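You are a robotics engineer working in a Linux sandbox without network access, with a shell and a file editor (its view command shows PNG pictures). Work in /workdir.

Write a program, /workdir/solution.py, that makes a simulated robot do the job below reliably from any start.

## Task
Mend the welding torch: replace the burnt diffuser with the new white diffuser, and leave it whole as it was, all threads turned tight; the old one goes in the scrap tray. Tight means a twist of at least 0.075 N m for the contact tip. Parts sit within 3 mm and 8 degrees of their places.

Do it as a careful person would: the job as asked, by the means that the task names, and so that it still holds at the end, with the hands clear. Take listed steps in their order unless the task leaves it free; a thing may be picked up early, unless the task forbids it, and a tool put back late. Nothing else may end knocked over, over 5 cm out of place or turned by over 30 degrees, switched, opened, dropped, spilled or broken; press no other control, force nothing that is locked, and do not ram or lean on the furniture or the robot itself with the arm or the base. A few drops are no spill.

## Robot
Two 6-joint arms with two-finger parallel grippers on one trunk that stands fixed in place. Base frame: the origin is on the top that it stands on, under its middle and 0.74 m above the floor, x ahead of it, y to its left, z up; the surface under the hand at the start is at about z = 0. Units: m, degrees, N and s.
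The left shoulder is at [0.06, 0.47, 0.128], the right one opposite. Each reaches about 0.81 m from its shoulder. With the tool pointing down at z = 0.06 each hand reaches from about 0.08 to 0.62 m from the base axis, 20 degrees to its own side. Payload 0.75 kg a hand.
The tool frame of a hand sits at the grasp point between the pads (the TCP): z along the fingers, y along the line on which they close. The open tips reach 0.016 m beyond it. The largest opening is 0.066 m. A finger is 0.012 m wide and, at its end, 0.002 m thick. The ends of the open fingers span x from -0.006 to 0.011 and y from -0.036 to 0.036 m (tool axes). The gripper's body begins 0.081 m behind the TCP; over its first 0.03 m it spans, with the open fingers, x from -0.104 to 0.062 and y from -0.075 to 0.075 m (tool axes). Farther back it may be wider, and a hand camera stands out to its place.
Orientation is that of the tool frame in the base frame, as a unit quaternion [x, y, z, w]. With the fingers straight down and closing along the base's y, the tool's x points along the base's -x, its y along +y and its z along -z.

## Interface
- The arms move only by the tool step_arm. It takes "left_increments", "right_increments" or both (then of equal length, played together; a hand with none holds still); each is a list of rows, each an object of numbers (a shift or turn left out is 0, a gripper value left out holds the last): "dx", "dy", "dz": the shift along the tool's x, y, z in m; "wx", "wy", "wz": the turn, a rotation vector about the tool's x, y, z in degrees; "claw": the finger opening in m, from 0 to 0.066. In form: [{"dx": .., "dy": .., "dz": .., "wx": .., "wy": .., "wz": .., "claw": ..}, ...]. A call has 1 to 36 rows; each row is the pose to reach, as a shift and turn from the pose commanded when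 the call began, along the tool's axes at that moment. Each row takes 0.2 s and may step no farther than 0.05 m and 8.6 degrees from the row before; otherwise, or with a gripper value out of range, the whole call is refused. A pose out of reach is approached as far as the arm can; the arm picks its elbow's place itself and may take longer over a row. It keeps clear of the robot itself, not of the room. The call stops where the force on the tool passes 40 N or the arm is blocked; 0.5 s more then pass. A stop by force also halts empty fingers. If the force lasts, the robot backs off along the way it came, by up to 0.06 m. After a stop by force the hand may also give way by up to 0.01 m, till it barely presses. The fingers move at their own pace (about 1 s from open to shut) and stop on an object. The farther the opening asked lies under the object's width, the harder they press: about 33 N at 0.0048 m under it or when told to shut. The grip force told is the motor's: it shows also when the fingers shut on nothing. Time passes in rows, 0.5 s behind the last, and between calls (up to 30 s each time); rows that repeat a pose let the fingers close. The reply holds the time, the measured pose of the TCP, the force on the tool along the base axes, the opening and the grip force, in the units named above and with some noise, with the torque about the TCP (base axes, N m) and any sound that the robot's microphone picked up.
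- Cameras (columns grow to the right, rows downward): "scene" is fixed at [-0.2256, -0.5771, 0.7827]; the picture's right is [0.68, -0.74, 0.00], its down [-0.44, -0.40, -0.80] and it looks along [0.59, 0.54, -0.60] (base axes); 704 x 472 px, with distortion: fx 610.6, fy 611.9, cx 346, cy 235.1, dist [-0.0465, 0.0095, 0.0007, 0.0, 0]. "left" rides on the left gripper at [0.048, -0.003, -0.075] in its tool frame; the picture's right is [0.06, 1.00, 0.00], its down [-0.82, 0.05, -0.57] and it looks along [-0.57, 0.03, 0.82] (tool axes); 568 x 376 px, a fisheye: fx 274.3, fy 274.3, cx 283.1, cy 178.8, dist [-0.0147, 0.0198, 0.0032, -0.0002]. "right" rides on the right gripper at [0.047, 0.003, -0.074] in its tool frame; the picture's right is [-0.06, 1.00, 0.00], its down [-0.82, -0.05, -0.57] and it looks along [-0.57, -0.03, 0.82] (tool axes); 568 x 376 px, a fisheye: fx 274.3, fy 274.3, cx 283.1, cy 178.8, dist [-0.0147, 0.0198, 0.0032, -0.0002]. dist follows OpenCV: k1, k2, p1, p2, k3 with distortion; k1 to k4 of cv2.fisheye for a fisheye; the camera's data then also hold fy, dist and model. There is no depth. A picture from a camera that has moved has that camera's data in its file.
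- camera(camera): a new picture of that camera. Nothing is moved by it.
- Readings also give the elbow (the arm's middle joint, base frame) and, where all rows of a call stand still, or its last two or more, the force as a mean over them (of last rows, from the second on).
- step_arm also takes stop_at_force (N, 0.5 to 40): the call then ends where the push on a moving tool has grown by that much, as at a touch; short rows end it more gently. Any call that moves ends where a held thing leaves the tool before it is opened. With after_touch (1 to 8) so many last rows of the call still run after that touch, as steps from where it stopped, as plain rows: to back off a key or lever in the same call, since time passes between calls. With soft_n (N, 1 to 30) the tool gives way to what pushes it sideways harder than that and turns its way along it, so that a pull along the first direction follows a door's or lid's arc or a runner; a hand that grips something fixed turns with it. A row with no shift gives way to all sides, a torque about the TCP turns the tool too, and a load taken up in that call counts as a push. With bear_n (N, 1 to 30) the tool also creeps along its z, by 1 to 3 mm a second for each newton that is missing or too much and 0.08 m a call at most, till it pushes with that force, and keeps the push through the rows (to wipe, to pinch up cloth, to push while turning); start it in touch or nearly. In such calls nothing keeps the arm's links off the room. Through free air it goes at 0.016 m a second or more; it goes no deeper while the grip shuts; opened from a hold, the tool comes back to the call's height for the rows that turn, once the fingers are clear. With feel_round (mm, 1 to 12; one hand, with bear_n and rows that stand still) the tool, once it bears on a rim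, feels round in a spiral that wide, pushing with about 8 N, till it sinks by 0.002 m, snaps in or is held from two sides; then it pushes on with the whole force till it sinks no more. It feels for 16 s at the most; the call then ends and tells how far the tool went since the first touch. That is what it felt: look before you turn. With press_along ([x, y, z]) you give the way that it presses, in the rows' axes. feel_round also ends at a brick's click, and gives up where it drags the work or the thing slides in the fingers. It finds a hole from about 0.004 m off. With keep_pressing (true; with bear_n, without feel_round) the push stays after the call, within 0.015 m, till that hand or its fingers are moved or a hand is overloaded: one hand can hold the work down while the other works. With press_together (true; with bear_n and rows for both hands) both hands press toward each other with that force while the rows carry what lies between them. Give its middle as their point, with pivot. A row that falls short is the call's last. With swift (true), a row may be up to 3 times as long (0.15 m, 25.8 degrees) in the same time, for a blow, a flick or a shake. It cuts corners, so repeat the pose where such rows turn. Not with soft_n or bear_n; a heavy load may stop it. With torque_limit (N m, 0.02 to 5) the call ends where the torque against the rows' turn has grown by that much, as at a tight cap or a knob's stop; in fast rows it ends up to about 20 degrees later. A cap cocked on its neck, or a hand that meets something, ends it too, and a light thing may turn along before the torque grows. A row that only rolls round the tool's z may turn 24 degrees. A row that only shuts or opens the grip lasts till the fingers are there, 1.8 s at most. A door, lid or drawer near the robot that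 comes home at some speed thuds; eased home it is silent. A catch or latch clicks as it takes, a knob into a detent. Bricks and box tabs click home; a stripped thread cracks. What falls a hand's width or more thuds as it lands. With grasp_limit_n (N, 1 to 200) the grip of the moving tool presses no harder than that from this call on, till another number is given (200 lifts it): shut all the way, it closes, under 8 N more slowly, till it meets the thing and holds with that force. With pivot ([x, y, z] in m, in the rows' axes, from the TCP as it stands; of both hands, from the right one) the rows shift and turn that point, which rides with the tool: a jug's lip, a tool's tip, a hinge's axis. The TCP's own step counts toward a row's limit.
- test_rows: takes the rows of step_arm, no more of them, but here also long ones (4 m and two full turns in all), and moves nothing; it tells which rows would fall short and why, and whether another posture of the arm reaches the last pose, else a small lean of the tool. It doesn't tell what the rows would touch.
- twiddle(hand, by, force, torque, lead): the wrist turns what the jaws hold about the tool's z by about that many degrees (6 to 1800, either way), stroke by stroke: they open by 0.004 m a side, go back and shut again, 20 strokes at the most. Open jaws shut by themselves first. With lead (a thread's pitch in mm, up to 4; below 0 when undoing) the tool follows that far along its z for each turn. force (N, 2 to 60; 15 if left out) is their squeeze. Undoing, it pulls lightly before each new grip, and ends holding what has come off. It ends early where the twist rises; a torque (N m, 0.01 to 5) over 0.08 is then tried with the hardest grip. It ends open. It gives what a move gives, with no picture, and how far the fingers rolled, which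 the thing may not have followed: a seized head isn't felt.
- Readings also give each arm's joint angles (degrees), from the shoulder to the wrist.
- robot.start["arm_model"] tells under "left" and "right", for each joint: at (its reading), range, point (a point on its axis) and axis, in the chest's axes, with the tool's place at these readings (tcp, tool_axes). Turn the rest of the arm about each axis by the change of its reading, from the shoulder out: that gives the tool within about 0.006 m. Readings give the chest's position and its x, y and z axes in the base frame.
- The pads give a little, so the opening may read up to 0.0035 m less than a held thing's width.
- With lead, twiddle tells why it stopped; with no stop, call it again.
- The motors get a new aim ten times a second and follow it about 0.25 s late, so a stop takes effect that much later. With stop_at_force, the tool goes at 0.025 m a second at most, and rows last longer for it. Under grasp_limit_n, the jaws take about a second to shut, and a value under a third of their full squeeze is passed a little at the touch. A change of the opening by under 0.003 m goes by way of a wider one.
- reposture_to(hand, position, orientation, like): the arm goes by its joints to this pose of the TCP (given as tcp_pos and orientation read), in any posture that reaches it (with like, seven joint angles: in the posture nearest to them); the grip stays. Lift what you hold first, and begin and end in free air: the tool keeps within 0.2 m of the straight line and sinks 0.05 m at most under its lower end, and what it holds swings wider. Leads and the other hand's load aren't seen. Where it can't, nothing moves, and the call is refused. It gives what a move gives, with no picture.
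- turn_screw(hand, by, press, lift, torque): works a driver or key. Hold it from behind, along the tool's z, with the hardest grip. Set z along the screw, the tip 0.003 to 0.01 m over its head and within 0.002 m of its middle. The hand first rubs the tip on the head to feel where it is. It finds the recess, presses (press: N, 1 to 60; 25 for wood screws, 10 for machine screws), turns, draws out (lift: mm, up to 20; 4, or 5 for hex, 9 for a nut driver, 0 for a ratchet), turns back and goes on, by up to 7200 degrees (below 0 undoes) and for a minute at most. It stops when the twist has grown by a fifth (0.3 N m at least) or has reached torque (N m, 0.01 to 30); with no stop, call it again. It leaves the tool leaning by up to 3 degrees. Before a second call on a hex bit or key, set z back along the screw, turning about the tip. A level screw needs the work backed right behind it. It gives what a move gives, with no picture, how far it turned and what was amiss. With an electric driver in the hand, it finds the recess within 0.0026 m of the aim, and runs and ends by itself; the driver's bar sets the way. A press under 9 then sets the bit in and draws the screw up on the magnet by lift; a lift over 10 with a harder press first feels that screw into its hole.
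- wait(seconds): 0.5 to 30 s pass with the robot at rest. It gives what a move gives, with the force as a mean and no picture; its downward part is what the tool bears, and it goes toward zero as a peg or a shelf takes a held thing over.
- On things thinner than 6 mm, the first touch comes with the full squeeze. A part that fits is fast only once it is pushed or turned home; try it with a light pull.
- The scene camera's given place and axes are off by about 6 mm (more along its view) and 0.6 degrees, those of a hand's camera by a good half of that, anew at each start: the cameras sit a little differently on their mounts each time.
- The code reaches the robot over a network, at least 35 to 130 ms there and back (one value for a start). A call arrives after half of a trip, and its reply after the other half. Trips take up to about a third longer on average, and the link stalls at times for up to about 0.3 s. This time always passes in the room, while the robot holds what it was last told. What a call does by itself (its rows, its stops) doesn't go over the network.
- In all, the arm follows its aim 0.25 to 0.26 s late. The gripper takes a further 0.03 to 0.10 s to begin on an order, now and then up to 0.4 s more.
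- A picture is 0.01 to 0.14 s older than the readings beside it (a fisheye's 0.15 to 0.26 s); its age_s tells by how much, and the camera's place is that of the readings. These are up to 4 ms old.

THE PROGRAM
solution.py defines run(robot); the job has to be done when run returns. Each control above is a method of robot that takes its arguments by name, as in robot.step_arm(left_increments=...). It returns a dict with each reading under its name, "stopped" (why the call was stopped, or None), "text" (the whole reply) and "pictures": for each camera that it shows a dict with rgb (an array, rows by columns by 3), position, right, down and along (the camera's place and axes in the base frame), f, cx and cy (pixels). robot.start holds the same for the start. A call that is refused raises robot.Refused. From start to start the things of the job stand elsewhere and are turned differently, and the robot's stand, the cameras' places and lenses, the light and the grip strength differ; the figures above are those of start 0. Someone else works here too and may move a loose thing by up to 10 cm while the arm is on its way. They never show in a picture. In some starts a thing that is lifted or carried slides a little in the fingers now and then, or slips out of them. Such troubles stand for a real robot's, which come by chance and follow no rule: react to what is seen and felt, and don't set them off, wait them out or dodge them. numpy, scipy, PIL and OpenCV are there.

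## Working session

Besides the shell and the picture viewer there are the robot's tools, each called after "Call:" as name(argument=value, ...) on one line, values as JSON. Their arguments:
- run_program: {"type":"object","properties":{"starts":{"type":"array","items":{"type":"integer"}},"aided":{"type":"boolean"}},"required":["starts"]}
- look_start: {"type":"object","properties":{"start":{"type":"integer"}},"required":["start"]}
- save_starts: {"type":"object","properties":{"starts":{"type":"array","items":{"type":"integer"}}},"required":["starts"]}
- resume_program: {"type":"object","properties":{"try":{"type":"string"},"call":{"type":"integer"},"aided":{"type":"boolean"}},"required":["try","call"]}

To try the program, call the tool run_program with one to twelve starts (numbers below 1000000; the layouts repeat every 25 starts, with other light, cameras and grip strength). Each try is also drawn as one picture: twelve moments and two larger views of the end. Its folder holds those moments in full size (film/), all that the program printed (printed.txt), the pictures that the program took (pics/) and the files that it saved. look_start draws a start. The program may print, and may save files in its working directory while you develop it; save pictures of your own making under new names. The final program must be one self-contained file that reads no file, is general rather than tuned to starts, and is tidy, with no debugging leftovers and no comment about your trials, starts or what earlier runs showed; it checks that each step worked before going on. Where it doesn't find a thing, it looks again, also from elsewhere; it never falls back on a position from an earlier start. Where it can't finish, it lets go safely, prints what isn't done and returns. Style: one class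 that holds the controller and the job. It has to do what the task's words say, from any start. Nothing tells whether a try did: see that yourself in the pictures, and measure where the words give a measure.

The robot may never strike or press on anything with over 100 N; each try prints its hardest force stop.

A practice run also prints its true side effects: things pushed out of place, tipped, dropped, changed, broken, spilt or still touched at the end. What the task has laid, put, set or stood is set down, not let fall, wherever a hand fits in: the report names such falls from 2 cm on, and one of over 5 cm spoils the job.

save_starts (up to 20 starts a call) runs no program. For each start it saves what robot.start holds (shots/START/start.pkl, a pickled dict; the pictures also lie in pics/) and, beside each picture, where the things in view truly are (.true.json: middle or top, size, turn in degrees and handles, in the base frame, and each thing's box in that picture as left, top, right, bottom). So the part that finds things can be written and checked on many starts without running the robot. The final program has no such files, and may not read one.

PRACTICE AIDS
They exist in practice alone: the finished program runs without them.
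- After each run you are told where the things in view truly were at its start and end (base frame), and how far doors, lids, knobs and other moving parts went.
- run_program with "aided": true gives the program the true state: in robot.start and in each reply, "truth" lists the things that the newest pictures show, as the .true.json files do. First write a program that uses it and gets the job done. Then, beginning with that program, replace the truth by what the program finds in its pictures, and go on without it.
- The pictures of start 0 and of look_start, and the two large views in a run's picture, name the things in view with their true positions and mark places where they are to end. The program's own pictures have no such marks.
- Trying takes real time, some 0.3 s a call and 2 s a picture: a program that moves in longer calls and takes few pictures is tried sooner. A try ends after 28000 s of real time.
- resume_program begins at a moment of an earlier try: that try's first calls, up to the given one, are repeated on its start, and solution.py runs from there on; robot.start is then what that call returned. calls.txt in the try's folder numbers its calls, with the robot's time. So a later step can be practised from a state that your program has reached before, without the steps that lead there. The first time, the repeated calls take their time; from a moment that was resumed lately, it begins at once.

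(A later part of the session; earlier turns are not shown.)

```bash
cd /workdir && cat src/a_head.py src/b_arm.py
```

```text
"""Mend a welding torch with two arms: swap its burnt diffuser for the new white one.

Places are given in the torch's frame: the origin is on the table under the torch's head, z points up
and y toward the parts rack. A part's own frame has its origin in the middle of its lower end and z
along its axis. Every thing is modelled as a few convex pieces, which serve both to find it in the
hand cameras' pictures and to keep the hands clear of it.
"""
from itertools import chain, product
from types import SimpleNamespace

import cv2
import numpy as np
from numpy.linalg import inv, norm
from scipy.spatial import ConvexHull
from scipy.spatial.distance import cdist

UP = np.array([0.0, 0.0, 1.0])
STILL = np.eye(4)


def unit(v):
    return v / (norm(v, axis=-1, keepdims=True) + 1e-12)


def rot(vector):
    return cv2.Rodrigues(np.asarray(vector, float))[0]


def rotvec(matrix):
    return cv2.Rodrigues(np.ascontiguousarray(matrix[:3, :3]))[0].ravel()


def frame(origin=(0, 0, 0), axes=np.eye(3)):
    pose = np.eye(4)
    pose[:3, :3], pose[:3, 3] = axes, origin
    return pose


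def spin(degrees, axis=2):
    return frame(axes=rot(np.radians(degrees) * np.eye(3)[axis]))


def nudge(change):
    """The pose that a rotation vector and a shift, six numbers in all, stand for."""
    return frame(change[3:6], rot(change[:3]))


def apply(pose, points):
    return np.asarray(points) @ pose[:3, :3].T + pose[:3, 3]


def gap(start, end):
    """The rotation vector and the shift that lead from one pose to another."""
    return np.r_[rotvec(end[:3, :3] @ start[:3, :3].T), end[:3, 3] - start[:3, 3]]


def tool(place, heading, lean=0.0):
    """A tool pose whose camera faces the heading, with the fingers tipped that way from straight down."""
    return frame(place) @ spin(heading) @ spin(180 - lean, 1)


def tones(rgb):
    """Colours on a scale on which the light's tint is an offset and its brightness counts little."""
    logs = np.log(np.asarray(rgb, np.float32) + 8)
    return logs - 0.6 * logs.mean(-1, keepdims=True)


def piece(points, colour=None, solid=True):
    """A convex piece of a thing. One without a colour only hides what lies behind it."""
    points = np.array(points, float)
    planes = np.unique(ConvexHull(points).equations.round(6), axis=0) if solid else None
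    return SimpleNamespace(points=points, colour=colour, planes=planes)


def block(xs, ys, zs, colour=None):
    return piece(list(product(xs, ys, zs)), colour, solid=len(zs) > 1)


def lathe(profile, colour=None, at=(0, 0), sides=24):
    """A turned piece with the given (radius, height) profile; a single pair gives a flat disc."""
    angles = np.arange(sides) * 2 * np.pi / sides
    points = [(at[0] + r * np.cos(a), at[1] + r * np.sin(a), z) for r, z in profile for a in angles]
    return piece(points, colour, solid=len(profile) > 1)


def rod(start, end, radius):
    corners = unit(np.array([p for p in product((-1, 0, 1), repeat=3) if any(p)], float)) * radius
    return piece(np.vstack([corners + start, corners + end]))


TABLE, BLUE, SLATE, PAPER = (135, 170, 150), (80, 165, 225), (80, 82, 92), (235, 240, 238)
BLACK, HOLE, STEEL, RED = (45, 48, 50), (25, 22, 18), (205, 205, 205), (190, 45, 60)
BRASS, BRIGHT_BRASS, COPPER = (120, 115, 55), (225, 205, 115), (140, 80, 42)


def diffuser(side, end, bore):
    return [lathe([(0.01, 0), (0.01, 0.024)], side)] + [
        lathe([(r, z)], colour) for z in (0, 0.024) for r, colour in ((0.01, end), (0.007, bore))]


def nozzle(side):
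    return [lathe([(0.0135, 0), (0.0135, 0.062), (0.0102, 0.084)], side), lathe([(0.0115, 0)], HOLE),
            lathe([(0.01, 0.084)], (165, 165, 165)), lathe([(0.0079, 0.084)], HOLE)]


SHAPES = {
    "base": [block((-0.0448, 0.0448), (-0.11, 0.0396), (0, 0.008), BLUE),
             block((-0.0853, -0.0147), (0.0965, 0.304), (0, 0.003), SLATE),
             block((-0.0853, -0.0147), (0.11, 0.2905), (0, 0.014), SLATE),
             *[lathe([(0.0037, 0.0092)], STEEL, at) for at in product((-0.033, 0.033), (-0.0986, 0.028))],
             *[block((-0.083, -0.0694), (y - 0.0273, y + 0.0273), (0.0142,), PAPER) for y in (0.1401, 0.2003, 0.2605)],
             lathe([(0.0077, 0.0142)], PAPER, (-0.05, 0.2003)),
             lathe([(0.0042, 0.0142)], HOLE, (-0.05, 0.2003)),
             lathe([(0.005, 0.014), (0.005, 0.025)], None, (-0.05, 0.1401), 8),
             lathe([(0.009, 0.014), (0.009, 0.025)], None, (-0.05, 0.2605), 8)],
    "torch": [piece([(x, y, z) for x in (-0.024, 0.024)
                     for y, z in ((-0.088, 0.008), (-0.088, 0.034), (-0.056, 0.034), (-0.024, 0.008))]),
              rod((0, -0.040, 0.030), (0, -0.036, 0.034), 0.0145),
              rod((0, -0.033, 0.038), (0, -0.008, 0.066), 0.010),
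              rod((0, -0.008, 0.066), (0, 0, 0.082), 0.010),
              lathe([(0.0135, 0.090), (0.0135, 0.103)], BLACK),
              lathe([(0.011, 0.103), (0.011, 0.1235)], BRASS),
              lathe([(0.0104, 0.1245)], BRIGHT_BRASS),
              lathe([(0.006, 0.1245), (0.006, 0.1485)], BRASS),
              lathe([(0.0056, 0.1495)], BRIGHT_BRASS),
              lathe([(0.0045, 0.1495)], HOLE)],
    "nozzle": nozzle((100, 115, 108)),
    "lying nozzle": nozzle((185, 185, 188)),
    "tip": [lathe([(0.003, 0), (0.003, 0.0095)], COPPER),
            lathe([(0.00866, 0.0095), (0.00866, 0.025)], COPPER, sides=6),
            lathe([(0.006, 0.025), (0.006, 0.036), (0.0036, 0.045)], COPPER),
            lathe([(0.0034, 0.045)], (190, 110, 60))],
    "old diffuser": diffuser((48, 46, 46), (60, 58, 58), HOLE),
    "new diffuser": diffuser((185, 190, 190), (240, 242, 240), (110, 112, 112)),
    "tray": [block((-0.0515, 0.0515), (-0.0615, 0.0615), (0, 0.004), RED)] + [
        piece([(x * (0.0515 + z / 10), y * (0.0615 + z / 10), z) for x in xs for y in ys for z in (0, 0.03)], RED)
        for wall in ((-1, -0.95), (0.95, 1)) for xs, ys in ((wall, (-1, 1)), ((-1, 1), wall))],
    "leaflet": [piece([(x, y, z) for x, z in ((0, 0), (0.135, 0.265), (0.193, 0)) for y in (-0.21, 0.21)])],
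}
# Points on the leaflet's face, just inside its lower edge and its sides, and the same just outside.
LEAFLET_RIM = np.array([[(0.51 * z, y, z) for y, z in [(y, 0.012 * s) for y in np.linspace(-0.2, 0.2, 30)] + [
    (side * (0.21 - 0.01 * s), z) for side in (-1, 1) for z in np.linspace(0.01, 0.13, 8)]] for s in (1, -1)])
NOZZLE_MOUTH = [lathe([(radius, 0.084)]).points for radius in (0.0055, 0.0095)]  # points in it and on its rim

NOZZLE, TIP, OLD, NEW = "nozzle", "tip", "old diffuser", "new diffuser"
# Each part's size; where on its axis it is gripped, by which point of the pads; and on the torch the
# height of its seat and the height from which it is lowered.
PARTS = {
    NOZZLE: SimpleNamespace(width=0.027, length=0.084, hold=0.048, pad=(0.001, 0, 0.004), seat=0.103, entry=0.21),
    TIP: SimpleNamespace(width=0.015, length=0.045, hold=0.024, pad=(0.0, 0, 0.008), seat=0.140, entry=0.17),
    OLD: SimpleNamespace(width=0.020, length=0.024, hold=0.0145, pad=(0.002, 0, 0.008), seat=0.125, entry=0.165),
    NEW: SimpleNamespace(width=0.020, length=0.024, hold=0.0145, pad=(0.002, 0, 0.008), seat=0.125, entry=0.165),
}
SEATS = {name: frame((0, 0, part.seat)) for name, part in PARTS.items()}
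LYING = {name: frame((-part.length / 2, 0, part.width / 2)) @ spin(90, 1) @ spin(90) for name, part in PARTS.items()}
STEM_TOP = 0.1495
PITCH, THREAD = 0.00125, 0.0054  # of the tip's thread, and how deep it goes in
BINDING, TIGHT = 0.09, 0.24  # the twists, with the wrist's friction, at which the tip begins to bind and is tight
TIP_LOOSE = frame(UP * THREAD) @ SEATS[TIP]  # where the tip rests before its thread takes
SEEN, PLAIN = 0.6, 0.75  # the shares of a thing's outline that must be found to take it as seen, and as plainly seen
SPARE = 0.013  # by how much the jaws open wider than a part
LEANS = (0, 15, -15, 25, -25, 33, -33, -38, 42, -42, 50, 57, 64, 90, -90)  # between the fingers and a part's axis

# The hand, in the tool's frame. A finger's y counts outward from its pad.
FINGER = np.array([[(x, y, z) for x in xs for y in ys] for z, xs, ys in (
    (0.016, (-0.002, 0.008), (0, 0.003)), (-0.026, (-0.018, 0.017), (0.002, 0.021)),
    (-0.065, (-0.029, 0.026), (0.004, 0.032)))])
HAND_BOXES = (((-0.024, 0.024), (-0.075, 0.075), (-0.105, -0.075)), ((-0.062, 0.062), (-0.03, 0.03), (-0.135, -0.081)),
              ((-0.104, -0.06), (-0.027, 0.027), (-0.11, -0.081)), ((-0.115, -0.06), (-0.027, 0.027), (-0.14, -0.09)))
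FINGER_EDGES = np.array([[(-0.0208, 0.0052, -0.0358), (-0.002, -0.0001, 0.016)],
                         [(-0.002, -0.0001, 0.016), (0.0076, 0, 0.016)],
                         [(0.0083, 0.003, 0.0136), (0.0162, 0.0202, -0.0258)]])
FINGER_POINTS = np.vstack([a + (b - a) * t for a, b in zip(FINGER, FINGER[1:]) for t in np.linspace(0, 1, 7)])
FINGER_POINTS = np.vstack([FINGER_POINTS, (FINGER_POINTS[1::4] + FINGER_POINTS[3::4]) / 2])
HAND_POINTS = np.array([p for box in HAND_BOXES for p in product(
    *[np.linspace(a, b, 2 + int((b - a) / 0.016)) for a, b in box])
    if any(np.isclose(c, ends).any() for c, ends in zip(p, box))])

WRIST, REACH = (0, 0, -0.2), 0.597  # the wrist in the tool's frame, and how far it may be from the shoulder
JOINTS = [0, 1, 3, 4, 5, 6]  # the moving ones among the seven that are read
TOUCH, PULL = 9.5, 14  # the forces, downward and upward, that are more than the joints' friction
SIDE_FRICTION = 12  # how much more of it there is sideways
PUSH = 25  # the force that presses the nozzle home


def lies(place):
    return abs(place[2, 2]) < 0.5


def shape(name, place):
    """A thing's pieces. The polished nozzle mirrors the table while it stands and the lamps while it lies."""
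    return SHAPES["lying nozzle" if name == NOZZLE and lies(place) else name]


def hand_points(opening):
    """Points on the hand's surface, and the room that each should have."""
    fingers = FINGER_POINTS + [0, opening / 2, 0]
    points = np.vstack([fingers, fingers * [1, -1, 1], HAND_POINTS])
    return points, np.interp(-points[:, 2], [-0.016, 0.03, 0.08], [0.0025, 0.006, 0.013])


class TorchRepair:
    """The controller of both arms and the job. A step that fails raises RuntimeError."""

    def __init__(self, robot):
        self.robot = robot
        self.now = robot.start
        self.random = np.random.default_rng(0)
        self.arms = [self.describe_arm(name) for name in ("left", "right")]
        self.places = {}  # the known things that no hand holds
        self.handled = set()  # the parts that have been picked up
        self.last_seen, self.best_sighting = {}, {}
        self.troubles = []
        self.turner = self.helper = None  # the arm that screws the tip, and the other
        self.tight = False

    def note(self, *words):
        pass


    def mark(self, tag):
        pass

    # ---- Arms ----

    def describe_arm(self, name):
        start = self.robot.start
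        model, chest = start["arm_model"][name], np.array(start["chest position"])
        signs = np.array([1, 1, 1, 1, 1, 1] if name == "left" else [-1, 1, 1, -1, 1, -1])  # undo the mirroring
        arm = SimpleNamespace(
            name=name, signs=signs, at=np.radians(model["at"])[JOINTS] * signs,
            limits=np.radians(model["range"])[JOINTS], points=np.array(model["point"])[JOINTS] + chest,
            axes=unit(np.array(model["axis"])[JOINTS] * signs[:, None]),
            tool=frame(np.array(model["tcp"]) + chest, rot(rotvec(np.array(model["tool_axes"]).T))),
            base=STILL, tied=False, part=None, grasp=None, resting=False, way_out=UP)
        # The estimated errors: six joint offsets, the camera's turn and shift on its mount, the base's shift.
        arm.error = np.zeros(15)
        arm.covariance = np.diag(np.r_[np.radians([3, 1.5, 1.5, 2.5, 2, 2]), [0.006] * 3, 0.002, 0.002, 0.004,
                                       0.05, 0.05, 0.003] ** 2)
        picture = start["pictures"][name]
        axes = np.array([picture["right"], picture["down"], picture["along"]]).T
        arm.aim = self.reading(arm)
        arm.mount = inv(arm.aim) @ frame(picture["position"], rot(rotvec(axes)))
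        arm.seen_at = self.joints(arm)
        return arm

    def other(self, arm):
        return self.arms[arm is self.arms[0]]

    def reading(self, arm):
        *vector, scalar = self.now[arm.name + "_orientation"]
        turn = unit(np.array(vector, float)) * 2 * np.arctan2(norm(vector), scalar)
        return frame(self.now[arm.name + "_tcp_pos"], rot(turn))

    def opening(self, arm):
        return self.now[arm.name + "_grip_width"]

    def force(self, arm):
        """The force on the tool in the torch's frame, the joints' friction included."""
        return arm.base[:3, :3] @ self.now.get(arm.name + "_mean force", self.now[arm.name + "_wrist_force"])

    def twist(self, arm):
        """The torque with which the tool is held back from a clockwise roll."""
        return -self.reading(arm)[:3, 2] @ self.now[arm.name + "_wrist_torque"]

    @staticmethod
    def forward(arm, q):
        """The tool's pose, its Jacobian and the joints' places in the robot's frame."""
        pose, points, axes = np.eye(4), np.empty((6, 3)), np.empty((6, 3))
        for i, (point, axis, angle) in enumerate(zip(arm.points, arm.axes, q - arm.at)):
            points[i], axes[i], turn = apply(pose, point), pose[:3, :3] @ axis, rot(axis * angle)
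            pose = pose @ frame(point - turn @ point, turn)
        pose = pose @ arm.tool
        return pose, np.vstack([axes.T, np.cross(axes, pose[:3, 3] - points).T]), points

    def joints(self, arm):
        """The joint angles, sharpened by the finer reading of the tool's position."""
        q = np.radians(self.now[arm.name + "_joint angles"])[JOINTS] * arm.signs
        pose, jacobian, _ = self.forward(arm, q)
        weights = np.repeat([1.0, 20.0], 3)
        slope = jacobian * weights[:, None]
        return q + np.linalg.solve(slope.T @ slope + 4 * np.eye(6), slope.T @ (weights * gap(pose, self.reading(arm))))

    def command(self, arm):
        """The joint angles that the arm was last told to take."""
        q = self.joints(arm)
        for _ in range(4):
            pose, jacobian, _ = self.forward(arm, q)
            q = q + np.linalg.solve(jacobian.T @ jacobian + 1e-6 * np.eye(6), jacobian.T @ gap(pose, arm.aim))
        return q

    def stiction(self, arm, q):
        """How far each joint's command must lie below (first row) or above it before friction lets it move."""
        outreach = norm((self.forward(arm, q)[2][4] - arm.points[1])[:2])
        return np.radians([[-0.14, -0.85 - 3.5 * outreach, -0.65, -0.06, -0.2, -0.1],
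                           [0.14, 0.05 - 0.8 * outreach, -0.02, 0.06, 0.12, 0.1]])

    def pose(self, arm, q=None, error=None):
        """Where the tool truly is in the torch's frame."""
        q, error = self.joints(arm) if q is None else q, arm.error if error is None else error
        return frame(error[12:]) @ arm.base @ self.forward(arm, q + error[:6])[0]

    @staticmethod
    def mount(arm, error=None):
        return arm.mount @ nudge((arm.error if error is None else error)[6:12])

    def camera(self, arm, q=None, error=None):
        return self.pose(arm, q, error) @ self.mount(arm, error)

    @staticmethod
    def shoulder(arm):
        return apply(arm.base, arm.points[1]) + arm.error[12:]

    def solve(self, arm, pose, q=None):
        """Joint angles that put the tool at a pose, the nearest to q if given; None if it's out of reach."""
        goal = inv(frame(arm.error[12:]) @ arm.base) @ pose
        wrist = apply(goal, WRIST) - arm.points[1]
        if norm(wrist) > REACH:
            return None
        if q is None:
            azimuth = np.arctan2(wrist[1], wrist[0])
            roll = np.arctan2(-goal[0, 1], goal[1, 1]) - azimuth
            q = np.array([-azimuth, 0.3, 1.1, 0, 1.2, (roll + np.pi) % (2 * np.pi) - np.pi])
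        weights = np.repeat([0.2, 1.0], 3)
        for _ in range(25):
            at, jacobian, _ = self.forward(arm, q + arm.error[:6])
            miss, slope = weights * gap(at, goal), jacobian * weights[:, None]
            if norm(miss) < 2e-5:
                inside = (q > arm.limits[:, 0] + 0.1) & (q < arm.limits[:, 1] - 0.1)
                return q if inside.all() and q[2] > 0.3 and q[4] > 0.3 else None
            change = np.linalg.solve(slope.T @ slope + 1e-5 * np.eye(6), slope.T @ miss)
            q = q + change * min(1, 0.5 / np.abs(change).max())
        return None

    def within_reach(self, arm, pose, point):
        """The pose, leant about a point of the tool just as far as the arm's length demands."""
        centre = apply(pose, point)
        axis = unit(np.cross(centre - self.shoulder(arm), UP))
        for angle in np.arange(0, 0.2, 0.005):
            leant = frame(centre, rot(axis * angle)) @ frame(-centre) @ pose
            if norm(apply(leant, WRIST) - self.shoulder(arm)) < REACH:
                break
        return leant

    # ---- Moving ----

    def drive(self, arm, commands, claw=None):
        """Takes the arm's command through the given joint angles."""
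        poses, last = [], self.command(arm)
        for q in commands:
            for count in range(1, 200):
                steps = [self.forward(arm, q)[0] for q in np.linspace(last, q, count + 1)]
                gaps = np.array([gap(a, b) for a, b in zip(steps, steps[1:])])
                if norm(gaps[:, :3], axis=1).max() < np.radians(8) and norm(gaps[:, 3:], axis=1).max() < 0.04:
                    break
            poses, last = poses + steps[1:], q
        for first in range(0, len(poses), 36):
            rows = []
            for pose in poses[first:first + 36]:
                change = inv(arm.aim) @ pose
                values = np.r_[change[:3, 3], np.degrees(rotvec(change))].tolist()
                rows.append(dict(zip(("dx", "dy", "dz", "wx", "wy", "wz"), values), **({"claw": claw} if claw else {})))
            self.now = self.robot.step_arm(**{arm.name + "_increments": rows})
            arm.aim = pose
            if self.stopped():
                raise RuntimeError("the %s arm was stopped" % arm.name)
        self.check_hold(arm)

    def stopped(self):
        """Tells whether the last move ended early, and if so takes up the arms' commands anew."""
        ended = bool(self.now["stopped"]) or "short" in self.now["text"]
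        if ended:
            self.hold_still()
        return ended

    def hold_still(self):
        """Makes the place where each arm stands its command."""
        for arm in sorted(self.arms, key=lambda arm: arm.resting):
            arm.aim = self.reading(arm)
            turn = rotvec(arm.aim)
            self.now = self.robot.reposture_to(
                hand=arm.name, position=arm.aim[:3, 3].tolist(), like=self.now[arm.name + "_joint angles"],
                orientation=np.r_[unit(turn) * np.sin(norm(turn) / 2), np.cos(norm(turn) / 2)].tolist())

    def jaws(self, arm, claw):
        self.now = self.robot.step_arm(**{arm.name + "_increments": [{"claw": claw}]})
        self.stopped()

    def roll(self, arm, degrees, pace=23, **options):
        """Rolls the hand, counterclockwise from above for degrees over 0. Tells whether it wasn't stopped."""
        calls = int(np.ceil(abs(degrees) / min(120, 36 * pace)))
        for _ in range(calls):
            angles = np.linspace(0, -degrees / calls, 1 + int(np.ceil(abs(degrees) / calls / pace)))[1:]
            rows = [{"wz": angle} for angle in angles.tolist()]
            self.now = self.robot.step_arm(**{arm.name + "_increments": rows}, **options)
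            arm.aim = arm.aim @ spin(angles[-1])
            if self.stopped():
                return False
        return True

    def check_hold(self, arm):
        name = arm.part
        if name and self.opening(arm) < PARTS[name].width / 2:
            self.last_seen[name], arm.part = self.pose(arm)[:3, 3] * [1, 1, 0], None
            raise RuntimeError("the %s slipped out of the fingers" % name)

    def relax(self, arm):
        """Takes away any push or pull without moving the arm."""
        q = self.joints(arm)
        self.drive(arm, [q + self.stiction(arm, q).mean(0)])

    def steer(self, arm, goal, point=(0, 0, 0)):
        """One short move that takes a point of the tool toward its place at the goal pose.

        A joint that has to turn back ends up less exactly, so it is left alone unless it is needed."""
        q, goal = self.joints(arm), self.within_reach(arm, goal, point)
        tension, pose, band = self.command(arm) - q, self.pose(arm, q), self.stiction(arm, q)
        weights = np.array([0.05, 0.05, 0.02, 1, 1, 0.5])
        miss = weights * gap(pose @ frame(point), goal @ frame(point))
        slope = np.array([weights * gap(pose @ frame(point), self.pose(arm, q + 1e-4 * e) @ frame(point)) / 1e-4
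                          for e in np.eye(6)]).T
        best = None
        for moving in product((0, 1), repeat=6):
            change = np.linalg.lstsq(slope * moving, miss, rcond=None)[0] * moving
            needed = np.where(change > 0, np.maximum(tension, band[1]), np.minimum(tension, band[0]))
            doubt = (0.0004 + 0.25 * np.abs(needed - tension) ** 0.5 * 0.07) * moving
            cost = norm(slope @ change - miss) ** 2 + norm(slope * doubt) ** 2
            if best is None or cost < best[0]:
                best = cost, q + change + np.where(moving, needed, band.mean(0))
        self.drive(arm, [best[1]] * 3)

    def settle(self, arm, goal, point=(0, 0, 0), within=0.0005):
        goal = self.within_reach(arm, goal, point)
        for _ in range(7):
            miss = gap(self.pose(arm) @ frame(point), goal @ frame(point))
            self.note("   settle", np.degrees(miss[:3]).round(2), (miss[3:] * 1e3).round(2))
            if norm(miss[3:5]) < within and abs(miss[5]) < 0.002 and norm(miss[:2]) < 0.02:
                return
            self.steer(arm, goal, point)

    def feed(self, arm, goal, step, point=(0, 0, 0), force=None):
        """Moves the tool by the step, again and again, till it is abreast of the goal pose, something snaps
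        home or the tool is held back with the given force. Gives the distance left."""
        way, stalls = unit(step), 0
        force = force or (PULL if way[2] > 0 else TOUCH) + SIDE_FRICTION * norm(way[:2])
        left = (apply(goal, point) - apply(self.pose(arm), point)) @ way
        for _ in range(80):
            if left < 0.001:
                break
            stride, before = min(norm(step), left), left
            self.steer(arm, frame(way * (stride - left)) @ goal, point)
            left = (apply(goal, point) - apply(self.pose(arm), point)) @ way
            stalls = stalls + 1 if before - left < 0.6 * stride else 0
            self.note("   feed", (np.array([stride * np.sign(way[2]), before - left, left]) * 1e3).round(1),
                      (gap(self.pose(arm) @ frame(point), goal @ frame(point))[3:5] * 1e3).round(1),
                      self.now.get(arm.name + "_mean force"))
            if "snap" in self.now["text"] or stalls and -self.force(arm) @ way > force or stalls > 14:
                break
        return left

    def ladder(self, arm, q, width):
        """Joint angles that draw the hand up from q rung by rung, and aside or inward where it must."""
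        rungs = [q]
        while len(rungs) < 9 and self.pose(arm, rungs[-1])[2, 3] < 0.33:
            pose, best = self.pose(arm, rungs[-1]), (-np.inf, None)
            inward = unit((self.shoulder(arm) - pose[:3, 3]) * [1, 1, 0])
            steps = np.array([(40, 0, 0), (40, 25, 0), (20, 45, 0), (40, -25, 0), (40, 10, 25), (40, 10, -25)]) / 1000
            for step in (*steps @ [UP, inward, np.cross(UP, inward)], 0.01 * UP - 0.03 * pose[:3, 2]):
                q = self.solve(arm, self.within_reach(arm, frame(step) @ pose, (0, 0, 0)), rungs[-1])
                if q is not None:
                    room = min(self.clearance(arm, at, width, passing=True) for at in (q, (q + rungs[-1]) / 2))
                    best = max(best, (room, q), key=lambda option: option[0])
                if best[0] >= 1.3:
                    break
            if best[1] is None:
                break
            rungs.append(best[1])
        return rungs

    def travel(self, arm, goal, claw=None):
        """Goes to the given joint angles, drawing the arm up on the way as far as the things need."""
        def clear(a, b):
            count = 2 + int(np.abs((b - a) * [1, 1, 1, 0.5, 0.5, 0.3]).max() / 0.025)
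            between, least = self.random.permutation(np.linspace(a, b, count)), enough - (1 - share) * abs(enough)
            return all(self.clearance(arm, q, width, passing=True) >= least for q in between)

        start, width = self.joints(arm), max(self.opening(arm), claw or 0)
        enough = min([1.0] + [self.clearance(arm, q, width, passing=True) for q in (start, goal)])
        ups, downs = (self.ladder(arm, q, width) for q in (start, goal))
        for share, (i, j) in product((0.85, 0.5), sorted(product(range(len(ups)), range(len(downs))), key=sum)):
            path = ups[:i + 1] + downs[j::-1]
            if clear(ups[i], downs[j]) and all(map(clear, path, path[1:])):
                break
        else:
            raise RuntimeError("no clear way for the %s arm" % arm.name)
        commands, tension = [], np.clip(self.command(arm) - start, *self.stiction(arm, start))
        for a, b in zip(path, path[1:]):
            if np.abs(b - a).max() > 0.002:
                low, high = self.stiction(arm, b)
                tension = np.where(np.abs(b - a) < 0.002, tension, np.where(b > a, high, low))
                commands += [a + tension] * (not commands) + [b + tension]
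        self.note("travel", arm.name, i, j, share, round(enough, 2), np.degrees(goal).round())
        arm.way_out = UP
        self.drive(arm, commands, claw)

    def rest(self, arm):
        """Takes a hand out of the other's way, to its own side of the table."""
        if not arm.resting:
            place = apply(arm.base, (0.24, np.sign(arm.points[1][1]) * 0.5, 0.26)) + arm.error[12:]
            self.travel(arm, self.solve(arm, tool(place, np.degrees(rotvec(arm.base)[2]))))
            arm.resting = True

    def go(self, arm, goal, claw=None):
        """Travels once the other arm is out of the way."""
        self.rest(self.other(arm))
        arm.resting = False
        self.travel(arm, goal, claw)
```

```bash
cd /workdir && grep "SWEEP\|shifted" runs/029*/debug.txt | cut -c1-700
```

```text
[351 510s] SWEEP (0, 0, 0) -62:0.00(1,-2,0) -58:0.02(2,-2,1) -54:0.02(2,-7,3) -49:0.02(2,-7,2) -46:0.08(2,-5,-0) -42:0.04(-0,-3,-0) -38:0.03(1,-6,1) -34:0.09(0,-1,0) -30:0.16(0,-2,-0) -26:0.06(2,-6,-0) -22:0.04(2,-5,0) -18:-0.02(-0,-0,-0) -14:0.03(-1,0,-0) -10:0.05(-1,1,-0) -6:0.06(0,-3,0) -2:0.15(0,-4,0) 1:0.39(-1,-4,0)
[357 516s]   shifted [ 0.     0.    -0.001] [  0.3  -1.  173.3] [ 1.5 -3.6  2.3]
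[373 529s] SWEEP (0, 0, -0.001) -59:0.04(3,-4,2) -55:0.02(2,-4,0) -52:0.07(2,-5,1) -47:0.00(2,-5,1) -43:0.05(1,-2,0) -39:0.03(2,-5,0) -36:0.12(2,-7,0) -32:0.14(2,-3,0) -27:0.01(-0,1,-0) -23:0.01(-0,0,-0) -19:0.05(1,-3,0) -16:0.03(0,-2,-0) -11:0.04(-1,-2,0) -8:-0.01(1,-5,-0) -3:0.03(2,-6,0) -1:0.34(0,-3,1)
[379 534s]   shifted [ 0.     0.    -0.003] [ -0.3  -0.9 173.4] [ 2.7 -5.8 10.4]
[395 547s] SWEEP (0, 0, -0.003) -60:0.03(3,-5,8) -56:0.03(1,-1,1) -52:0.01(0,-1,1) -48:0.03(-1,-2,0) -44:0.03(0,1,-0) -40:0.03(0,1,-0) -36:0.05(-1,2,0) -33:0.13(2,-0,0) -28:0.08(0,1,-0) -24:0.01(0,-0,2) -20:0.04(-2,1,0) -16:0.02(1,-3,1) -12:0.04(2,-4,3) -8:0.03(3,-3,0) -4:0.02(2,-4,2) -1:0.27(-0,-3,2)
[401 553s]   shifted [0.    0.    0.001] [ -1.   -0.7 173.8] [-0.2 -0.4 -0.1]
[417 565s] SWEEP (0, 0, 0.001) -60:0.05(0,-0,0) -56:0.03(1,-1,1) -52:0.02(1,-1,1) -48:0.01(1,-2,0) -44:0.01(1,-1,-0) -40:0.02(1,-1,-0) -36:0.04(0,-0,0) -32:0.13(-2,2,0) -28:0.02(-1,2,0) -24:0.04(1,-2,-1) -20:0.05(1,-1,0) -16:0.04(-1,1,0) -12:0.00(1,-0,0) -8:0.04(1,-2,-1) -4:0.05(-0,-0,0) -1:0.28(-0,-2,1)
[423 571s]   shifted [0.001 0.    0.   ] [ -0.5  -0.8 173.9] [-0.8  1.1 -0.1]
[440 584s] SWEEP (0.001, 0, 0) -61:0.02(-1,-0,1) -57:0.01(-0,2,0) -53:0.04(-2,-0,0) -49:0.02(-2,1,0) -45:0.04(-2,3,-1) -41:0.08(-2,4,-2) -37:0.05(-2,2,-0) -33:0.12(-1,3,0) -29:0.02(-3,4,-0) -25:0.04(-2,5,-1) -20:0.04(-0,-2,-1) -17:0.05(-2,4,-4) -13:0.04(-0,-0,0) -9:0.04(1,-1,-0) -5:0.02(-0,-1,0) -2:0.23(-3,4,-2) 2:0.44(-2,3,-0)
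[446 590s]   shifted [-0.001  0.     0.   ] [ -0.7  -0.7 174.1] [ 1.5 -1.3  0.3]
[462 602s] SWEEP (-0.001, 0, 0) -60:0.03(-0,2,-3) -56:0.03(0,3,-1) -52:-0.00(3,-5,0) -48:0.06(1,-3,-1) -44:0.03(2,-3,0) -40:0.04(1,-3,-1) -36:0.09(-1,3,-1) -32:0.13(-0,1,-2) -28:0.05(0,2,-1) -24:0.05(1,3,-1) -20:0.04(1,3,-2) -16:0.04(4,-5,0) -12:-0.02(4,-8,4) -8:0.05(3,-3,-0) -4:0.03(3,-5,1) -1:0.26(0,-0,0)
[468 608s]   shifted [0.    0.001 0.   ] [ -1.   -0.5 174.2] [ 2.8 -6.3  0.5]
[485 621s] SWEEP (0, 0.001, 0) -61:0.05(1,-3,0) -57:0.06(1,-4,0) -53:0.06(2,-4,-1) -49:0.00(-0,2,-2) -45:0.02(-0,-1,0) -41:0.05(2,-4,0) -37:0.05(2,-4,-0) -33:0.14(2,-4,-0) -29:-0.01(1,-3,0) -25:0.02(2,-5,-0) -21:0.02(2,-4,-0) -17:-0.00(3,-7,-0) -13:0.04(1,-1,0) -9:-0.00(1,-3,1) -5:0.05(3,-4,0) -1:0.23(0,-1,0) 2:0.40(1,-2,0)
[491 627s]   shifted [ 0.    -0.001  0.   ] [ -1.2  -0.6 174.3] [-0.1  0.9  0.2]
[507 640s] SWEEP (0, -0.001, 0) -60:0.03(-2,4,-1) -56:-0.01(-1,3,0) -52:0.03(1,-1,4) -48:0.00(1,-1,3) -44:0.06(2,0,2) -40:0.03(0,-0,1) -36:0.09(1,-2,4) -32:0.14(1,-1,4) -28:0.04(1,-2,4) -24:0.01(0,-2,2) -20:0.03(4,-4,6) -16:0.01(-1,5,0) -12:0.04(0,3,-1) -8:0.02(-1,4,-0) -4:0.04(1,3,0) -1:0.27(0,-1,0)
```

```bash
cd /workdir && cat src/f_job.py src/z_tail.py
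```

```text
    # ---- Handling ----

    def reach_for(self, arm, name, grasp, roll=None):
        """Brings the open fingers round a part, and turns its noted place to suit them. Gives the access used."""
        part, steady = PARTS[name], self.seated(name)
        for _ in range(5):
            place = self.places[name]
            access = self.access(arm, name, place, grasp, True, roll)
            if access is None:
                raise RuntimeError("the %s can't be reached" % name)
            self.go(arm, access.hover, access.opening)
            picture = self.look(arm)
            if not steady and not self.spot(picture, name, place[:3, 3], 0.13):
                raise RuntimeError("the %s is no longer where it was" % name)
            middle = UP * part.length / 2
            shift = apply(self.places[name], middle) - apply(place, middle)
            along = place[:3, 2] @ self.places[name][:3, 2]
            along = abs(along) if name in (OLD, NEW) else along
            if norm(shift) < 0.005 and along > 0.988 and (picture["sure"] or not steady):
                break
        else:
            raise RuntimeError("the %s couldn't be made out" % name)
        axis = self.places[name][:3, 2]
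        turn = np.cross(place[:3, 2], axis * np.sign(place[:3, 2] @ axis)) * UP
        change = frame(apply(self.places[name], middle), rot(turn)) @ frame(-apply(place, middle))
        self.places[name], pose = change @ access.place, change @ access.pose
        self.settle(arm, frame(access.away) @ pose, part.pad, 0.0015)
        arm.way_out = unit(access.away)
        if self.feed(arm, pose, -0.012 * arm.way_out, part.pad) > 0.004:
            if not steady:
                del self.places[name]
            raise RuntimeError("the fingers met something on their way to the %s" % name)
        if steady:
            self.look(arm)
        self.settle(arm, pose, part.pad, 0.0007)
        return access

    def grip(self, arm, name):
        """Shuts the fingers on a part and notes how it lies between them."""
        self.jaws(arm, 0.0)
        self.note("grip", name, self.opening(arm))
        if abs(self.opening(arm) - PARTS[name].width) > 0.005:
            self.handled.add(name)
            self.last_seen[name] = self.places.pop(name)[:3, 3] * [1, 1, 0]
            raise RuntimeError("the fingers missed the %s" % name)
        grasp = inv(self.pose(arm)) @ self.places[name]
        arm.grasp = frame((0, -apply(grasp, UP * PARTS[name].hold)[1], 0)) @ grasp

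    def lift(self, arm, name, away):
        """Draws a gripped part from its place by a shift. Tells whether it came."""
        arm.part, place = name, self.places.pop(name)
        self.handled.add(name)
        goal = frame(away) @ (place @ inv(arm.grasp) if self.on_torch(place) else self.pose(arm))
        step, force = (0.004, PULL) if name == TIP and self.on_torch(place) else (0.01, 2 * PULL)
        if self.feed(arm, goal, step * unit(away), arm.grasp[:3, 3], force) < 0.003:
            return True
        arm.part, self.places[name] = None, place
        self.relax(arm)
        return False

    def pick(self, arm, name, grasp):
        access = self.reach_for(arm, name, grasp)
        self.grip(arm, name)
        if not self.lift(arm, name, access.away):
            raise RuntimeError("the %s doesn't come off" % name)

    def hover(self, arm, goal, roll=None):
        """Takes the held part to over its place. Gives the access to it."""
        name = arm.part
        for _ in range(4):
            grasp, access = arm.grasp, self.access(arm, name, goal, arm.grasp, False, roll)
            if access is None:
                raise RuntimeError("the %s can't be brought to its place" % name)
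            self.go(arm, access.hover)
            picture = self.look(arm)
            if self.in_tray(goal) and not self.tray_in_place(picture):
                self.check_tray(arm)
                goal = self.scrap_place()
            elif grasp is arm.grasp and norm(self.joints(arm) - access.hover) < 0.2:
                return access
        raise RuntimeError("the %s couldn't be lined up with its place" % name)

    def insert(self, arm, goal, roll=None):
        """Lowers the held part onto the table, or onto or into the torch, till it rests there. Gives that place."""
        def at(height, offset=(0, 0)):
            return frame(UP * (height - seat)) @ access.place @ frame((*offset, 0)) @ inv(arm.grasp)

        def lower(height, step, offset=(0, 0), force=None):
            return height + self.feed(arm, at(height, offset), -step * UP, arm.grasp[:3, 3], force)

        def draw_back(offset):
            self.feed(arm, at(STEM_TOP + 0.005, offset), 0.005 * UP, arm.grasp[:3, 3])

        name, seat, access = arm.part, goal[2, 3], self.hover(arm, goal, roll)
        beside = (0, 0.005 * (name == TIP))
        self.settle(arm, at(seat + access.away[2], beside), arm.grasp[:3, 3], 0.0015)
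        if not self.on_torch(goal):
            if lower(seat + 0.006, 0.012) < seat + 0.008:
                lower(seat - 0.008, 0.003)
            return access.place
        if name == TIP:  # a touch beside the thread's mouth tells how far the tip stands out of the fingers
            lower(STEM_TOP + 0.012, 0.01, beside)
            rim = lower(STEM_TOP - 0.007, 0.004, beside)
            self.note("rim", round((rim - STEM_TOP) * 1e3, 1))
            if rim < STEM_TOP - 0.0055:
                raise RuntimeError("the tip missed the torch")
            arm.grasp = arm.grasp @ frame(UP * (STEM_TOP - rim))
            draw_back(beside)
        elif lower(STEM_TOP + 0.005, 0.01) > STEM_TOP + 0.009:
            raise RuntimeError("the %s met something over the torch" % name)
        for offset in 0.0015 * np.array([(0, 0), (0, 0), (1, 0), (-1, 0), (0, 1), (0, -1), (2, 0), (-2, 0)]):
            self.look(arm)
            self.settle(arm, at(STEM_TOP + 0.004, offset), arm.grasp[:3, 3], 0.0004)
            if lower(seat - 0.006, 0.003, offset) < STEM_TOP - (0.0018 if name == TIP else 0.012):
                break
            draw_back(offset)
        else:
            raise RuntimeError("the %s doesn't go on" % name)
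        if name == NOZZLE and "snap" not in self.now["text"]:
            lower(seat - 0.015, 0.004, force=PUSH)
        return access.place

    def let_go(self, arm, name):
        """Opens the fingers from a part that rests in its place and draws them away."""
        self.relax(arm)
        arm.part = None
        self.jaws(arm, PARTS[name].width + SPARE)
        self.feed(arm, frame(UP * (PARTS[name].length - PARTS[name].hold + 0.024)) @ self.pose(arm), 0.015 * UP)

    def put(self, arm, goal):
        """Sets the held part down and sees where it then is."""
        name, scrapping = arm.part, self.in_tray(goal)
        if scrapping:
            self.check_tray(arm)
        place = self.insert(arm, self.scrap_place() if scrapping else goal)
        self.note_place(name, place)
        self.let_go(arm, name)
        if not self.spot(self.look(arm), name, place[:3, 3], 0.08):
            self.find(name)
        if scrapping:
            self.check_tray(arm)

    def free_arms(self):
        return [arm for arm in self.arms if not arm.part]

    def carry(self, name, goal, arms):
        """Takes a part to a place with a single grip, if one of the arms can. Tells whether it did."""
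        plan = self.plan(arms, name, self.find(name), goal)
        if plan:
            self.note("carry", name, plan.arm.name, plan.lean, round(plan.cost, 2), (goal[:3, 3] * 1e3).round())
            self.pick(plan.arm, name, plan.grasp)
            self.put(plan.arm, goal)
        return bool(plan)

    def fitting_cost(self, **supposed):
        """What it would cost the helper to bring the new diffuser to the torch, with things as supposed."""
        places, self.places = self.places, dict(self.places, **supposed)
        plan = NEW in places and not self.seated(NEW) and self.plan([self.helper], NEW, places[NEW], SEATS[NEW])
        self.places = places
        return plan.cost if plan else np.inf

    def set_aside(self, name, takers, goal, budget=np.inf):
        """Sets a part on a free spot from which one of the takers can bring it to the goal, if both ways
        together cost less than the budget. A lying part may also be laid another way. Tells whether it did."""
        holder = next((arm for arm in self.arms if arm.part == name), None)
        source = self.pose(holder) @ holder.grasp if holder else self.find(name)
        taking = holder or self.plan(self.free_arms(), name, source)
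        if not taking or not holder and taking.cost > budget:
            return False
        options, fitting = [], np.inf if name == NEW else self.fitting_cost()
        for spot in self.free_spots(name, (source[:3, 3] + goal[:3, 3]) / 2, lies(source)):
            there = (self.access(holder, name, spot, holder.grasp, False) if holder
                     else self.plan(self.free_arms(), name, source, spot))
            back = there and self.plan(takers, name, spot, goal)
            if back and (fitting == np.inf or self.fitting_cost(**{name: spot}) < fitting + 0.3):
                options.append((there.cost + back.cost + 0.05 * len(options), spot))
                if len(options) > min(2 * min(cost for cost, _ in options), 4):
                    break
        cost, spot = min(options, key=lambda option: option[0], default=(np.inf, None))
        if cost >= budget:
            return False
        if holder:
            self.put(holder, spot)
        return bool(holder) or self.carry(name, spot, self.free_arms())

    def ease(self, name, goal, arms):
        """Moves a part to a free spot if its way to the goal is barred for the arms, or much easier from there."""
        plan = self.plan(arms, name, self.find(name), goal)
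        if not plan or plan.cost > 1.2:
            self.set_aside(name, arms, goal, plan.cost - 0.4 if plan else np.inf)

    def bring(self, name, goal):
        """Takes a part to a place with the free hands, if need be by way of another. Tells whether it did.
        If there is no way, a loose part is forgotten, so that it will be looked for anew."""
        self.ease(name, goal, self.free_arms())
        brought = self.carry(name, goal, self.free_arms())
        if not brought and not self.seated(name):
            del self.places[name]
        return brought

    # ---- The tip's thread ----

    def roll_room(self, arm, way):
        """How far the wrist can still roll by whole flats of the tip: undoing for way 1, tightening for -1."""
        return 60 * int((arm.limits[5, 1] - 0.15 - way * self.joints(arm)[5]) / np.radians(60))

    def regrip(self, arm, way):
        """Opens from the tip, rolls back to make room for another stroke that way, and grips it again."""
        self.relax(arm)
        self.jaws(arm, PARTS[TIP].width + 0.011)
        back = -way * self.roll_room(arm, -way)
        self.roll(arm, back)
        self.places[TIP] = self.places[TIP] @ spin(back)
        self.settle(arm, self.places[TIP] @ inv(self.grasp_for(TIP, 0)), PARTS[TIP].pad, 0.001)
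        self.grip(arm, TIP)

    def note_turn(self, degrees):
        """Moves the tip's noted place along its thread."""
        height = self.places[TIP][2, 3]
        rise = np.clip(height + PITCH * degrees / 360, SEATS[TIP][2, 3], TIP_LOOSE[2, 3]) - height
        self.places[TIP] = frame(UP * rise) @ self.places[TIP] @ spin(degrees)

    def unscrew(self, arm):
        """Turns the tip out stroke by stroke till it comes with a light pull, and keeps hold of it."""
        loose = not self.home(TIP)
        self.reach_for(arm, TIP, self.grasp_for(TIP, 0), roll=45 if loose else -135)
        self.grip(arm, TIP)
        if loose and self.roll(arm, -120):  # a thread that has barely taken can block when turned back
            self.note_turn(-120)
        for _ in range(14):
            stroke = self.roll_room(arm, 1)
            if not self.roll(arm, stroke):
                raise RuntimeError("the tip doesn't turn")
            self.note_turn(stroke)
            if self.places[TIP][2, 3] > TIP_LOOSE[2, 3] - 0.0001 and self.lift(arm, TIP, 0.015 * UP):
                return
            self.regrip(arm, 1)
        raise RuntimeError("the tip doesn't come out")

    def wind(self, arm, stroke):
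        """Turns the tip in by a stroke, or where it binds in small steps till it is tight. Tells whether it is."""
        start, left = self.joints(arm)[5], stroke
        for _ in range(8):
            if left < 3:
                break
            creeping = not self.roll(arm, -left, pace=6, torque_limit=0.07) or self.twist(arm) > BINDING
            self.note("wind", round(left), creeping, round(np.degrees(self.joints(arm)[5]), 1), round(self.twist(arm), 3))
            for count in range(75 * creeping):
                self.roll(arm, -2)
                self.note("   creep", round(np.degrees(start - self.joints(arm)[5]), 1), round(self.twist(arm), 3))
                if self.twist(arm) > TIGHT:
                    self.note_turn(np.degrees(self.joints(arm)[5] - start))
                    return True
                if count > 4 and self.twist(arm) < BINDING or self.joints(arm)[5] < arm.limits[5, 0] + 0.08:
                    break
            left = stroke - np.degrees(start - self.joints(arm)[5])
        self.note_turn(left - stroke)
        return False

    def screw_in(self, arm):
        """Starts the tip in its thread and turns it in till it is tight.

        The first stroke is a short one, so that the last begins well before the tip binds."""
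        square = self.grasp_for(TIP, 0)
        if not arm.part and not self.seated(TIP) and not self.bring(TIP, TIP_LOOSE):
            raise RuntimeError("the tip can't be brought back to the torch")
        if arm.part and norm(gap(arm.grasp, square) * [0.04, 0.04, 0, 1, 1, 0.7]) > 0.003:
            self.put(arm, TIP_LOOSE)
        if arm.part:
            self.note_place(TIP, self.insert(arm, TIP_LOOSE, roll=135))
            arm.part = None
        else:
            self.reach_for(arm, TIP, square, roll=135)
            self.grip(arm, TIP)
        for count in range(12):
            if self.wind(arm, 240 if count else 120):
                break
            if not count and self.lift(arm, TIP, 0.008 * UP):
                raise RuntimeError("the tip's thread didn't take")
            self.regrip(arm, -1)
        else:
            raise RuntimeError("the tip doesn't get tight")
        self.let_go(arm, TIP)
        if self.places[TIP][2, 3] > SEATS[TIP][2, 3] + 0.002:
            self.unscrew(arm)
            raise RuntimeError("the tip bound before it was home")
        self.tight = True

    # ---- The job ----

    def scrap_place(self):
        return self.find("tray") @ frame(UP * 0.004)

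    def in_tray(self, place):
        return "tray" in self.places and (np.abs((inv(self.places["tray"]) @ place)[:2, 3]) < (0.05, 0.06)).all()

    def scrapped(self):
        return OLD in self.places and self.in_tray(self.places[OLD])

    def prepare(self):
        """Makes sure that both arms are calibrated, every thing's place is known and each arm has its task."""
        for arm in self.arms:
            if not arm.tied:
                self.survey(arm)
        for name in ("leaflet", "tray", *PARTS):
            if not any(arm.part == name for arm in self.arms):
                self.find(name)
        if not self.turner:
            self.mark("surveyed")
            ways = [self.access(arm, TIP, SEATS[TIP], self.grasp_for(TIP, 0), True) for arm in self.arms]
            self.turner = self.arms[int(np.argmin([way.cost if way else np.inf for way in ways]))]
            self.helper = self.other(self.turner)
        for arm in self.arms:
            if arm.part and (arm.part != TIP or arm is self.helper):
                if not self.set_aside(arm.part, self.arms, self.scrap_place() if arm.part == OLD else SEATS[arm.part]):
                    raise RuntimeError("there is no place to set the %s down" % arm.part)

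    def swap_diffusers(self):
        """One hand takes the tip out and holds it while the other changes the diffusers."""
        if self.seated(TIP):
            if self.seated(NOZZLE):
                self.ease(NEW, SEATS[NEW], [self.helper])
                self.mark("nozzle")
                if not self.set_aside(NOZZLE, self.arms, SEATS[NOZZLE]):
                    raise RuntimeError("there is no way to take the nozzle off")
            self.ease(NEW, SEATS[NEW], [self.helper])
            self.mark("unscrew")
            self.unscrew(self.turner)
        if self.seated(OLD):
            self.mark("old")
            if not self.carry(OLD, self.scrap_place(), self.free_arms()):
                self.set_aside(OLD, self.arms, self.scrap_place())
        self.mark("new")
        if self.seated(OLD) or not self.bring(NEW, SEATS[NEW]):
            if self.turner.part:
                self.put(self.turner, TIP_LOOSE)
            raise RuntimeError("one hand alone can't swap the diffusers")
        if not self.home(NEW):
            raise RuntimeError("the new diffuser isn't home")

    def mend(self):
        """Does what is left of the job, from whatever state it is in."""
        self.prepare()
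        if not self.home(NEW):
            self.swap_diffusers()
        if not self.tight:
            self.mark("screw")
            self.screw_in(self.turner)
        if not self.home(NOZZLE):
            self.mark("close")
            self.bring(NOZZLE, SEATS[NOZZLE])
        if not self.scrapped():
            self.mark("scrap")
            self.bring(OLD, self.scrap_place())
        if self.undone():
            raise RuntimeError("not done yet: " + self.undone())

    def undone(self):
        steps = {"the new diffuser isn't on": self.home(NEW),
                 "the tip isn't tightened": self.tight,
                 "the nozzle isn't back on": self.tight and self.home(NOZZLE),
                 "the old diffuser isn't in the tray": self.scrapped()}
        return "; ".join(step for step, done in steps.items() if not done)

    def back_off(self, arm):
        """After a step has failed, frees a hand from the work and draws it up."""
        self.now = self.robot.wait(seconds=0.5)
        self.attempt(self.check_hold, arm)
        if not arm.resting and self.pose(arm)[2, 3] < 0.26:
            self.relax(arm)
            if not arm.part and self.opening(arm) < 0.03:
                self.jaws(arm, self.opening(arm) + SPARE)
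            sleeved = arm.part == NOZZLE and norm(self.pose(arm)[:2, 3]) < 0.02
            goal = frame(arm.way_out * (0.095 if sleeved else 0.045)) @ self.pose(arm)
            self.feed(arm, goal, 0.012 * arm.way_out, force=2 * PULL * sleeved)

    def put_away(self, arm):
        """Sets down what a hand still holds and takes it clear of the work."""
        if arm.part == TIP and not self.seated(NOZZLE):
            self.attempt(self.put, arm, TIP_LOOSE)
        for spot in self.free_spots(arm.part, self.pose(arm)[:3, 3], True) if arm.part else ():
            if arm.part and self.access(arm, arm.part, spot, arm.grasp, False):
                self.attempt(self.put, arm, spot)
        self.rest(arm)

    def attempt(self, step, *arguments):
        """Runs a step. Tells whether it worked, and prints why if it didn't."""
        try:
            step(*arguments)
        except (RuntimeError, self.robot.Refused) as trouble:
            print("Trouble:", trouble)
            self.troubles.append(str(trouble))
            self.note("trouble", trouble)
            return False
        return True

    def run(self):
        self.hold_still()
        self.keep_on()

    def keep_on(self):
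        while not self.attempt(self.mend):
            hopeless = self.troubles.count(self.troubles[-1]) > 4 or len(self.troubles) > 20
            for arm in self.arms:
                self.attempt(self.back_off, arm)
            if hopeless:
                break
        for arm in sorted(self.arms, key=lambda arm: arm.resting):
            self.attempt(self.put_away, arm)
        print("Not done: " + self.undone() if self.undone() else "The torch is mended.")


def run(robot):
    TorchRepair(robot).run()
```

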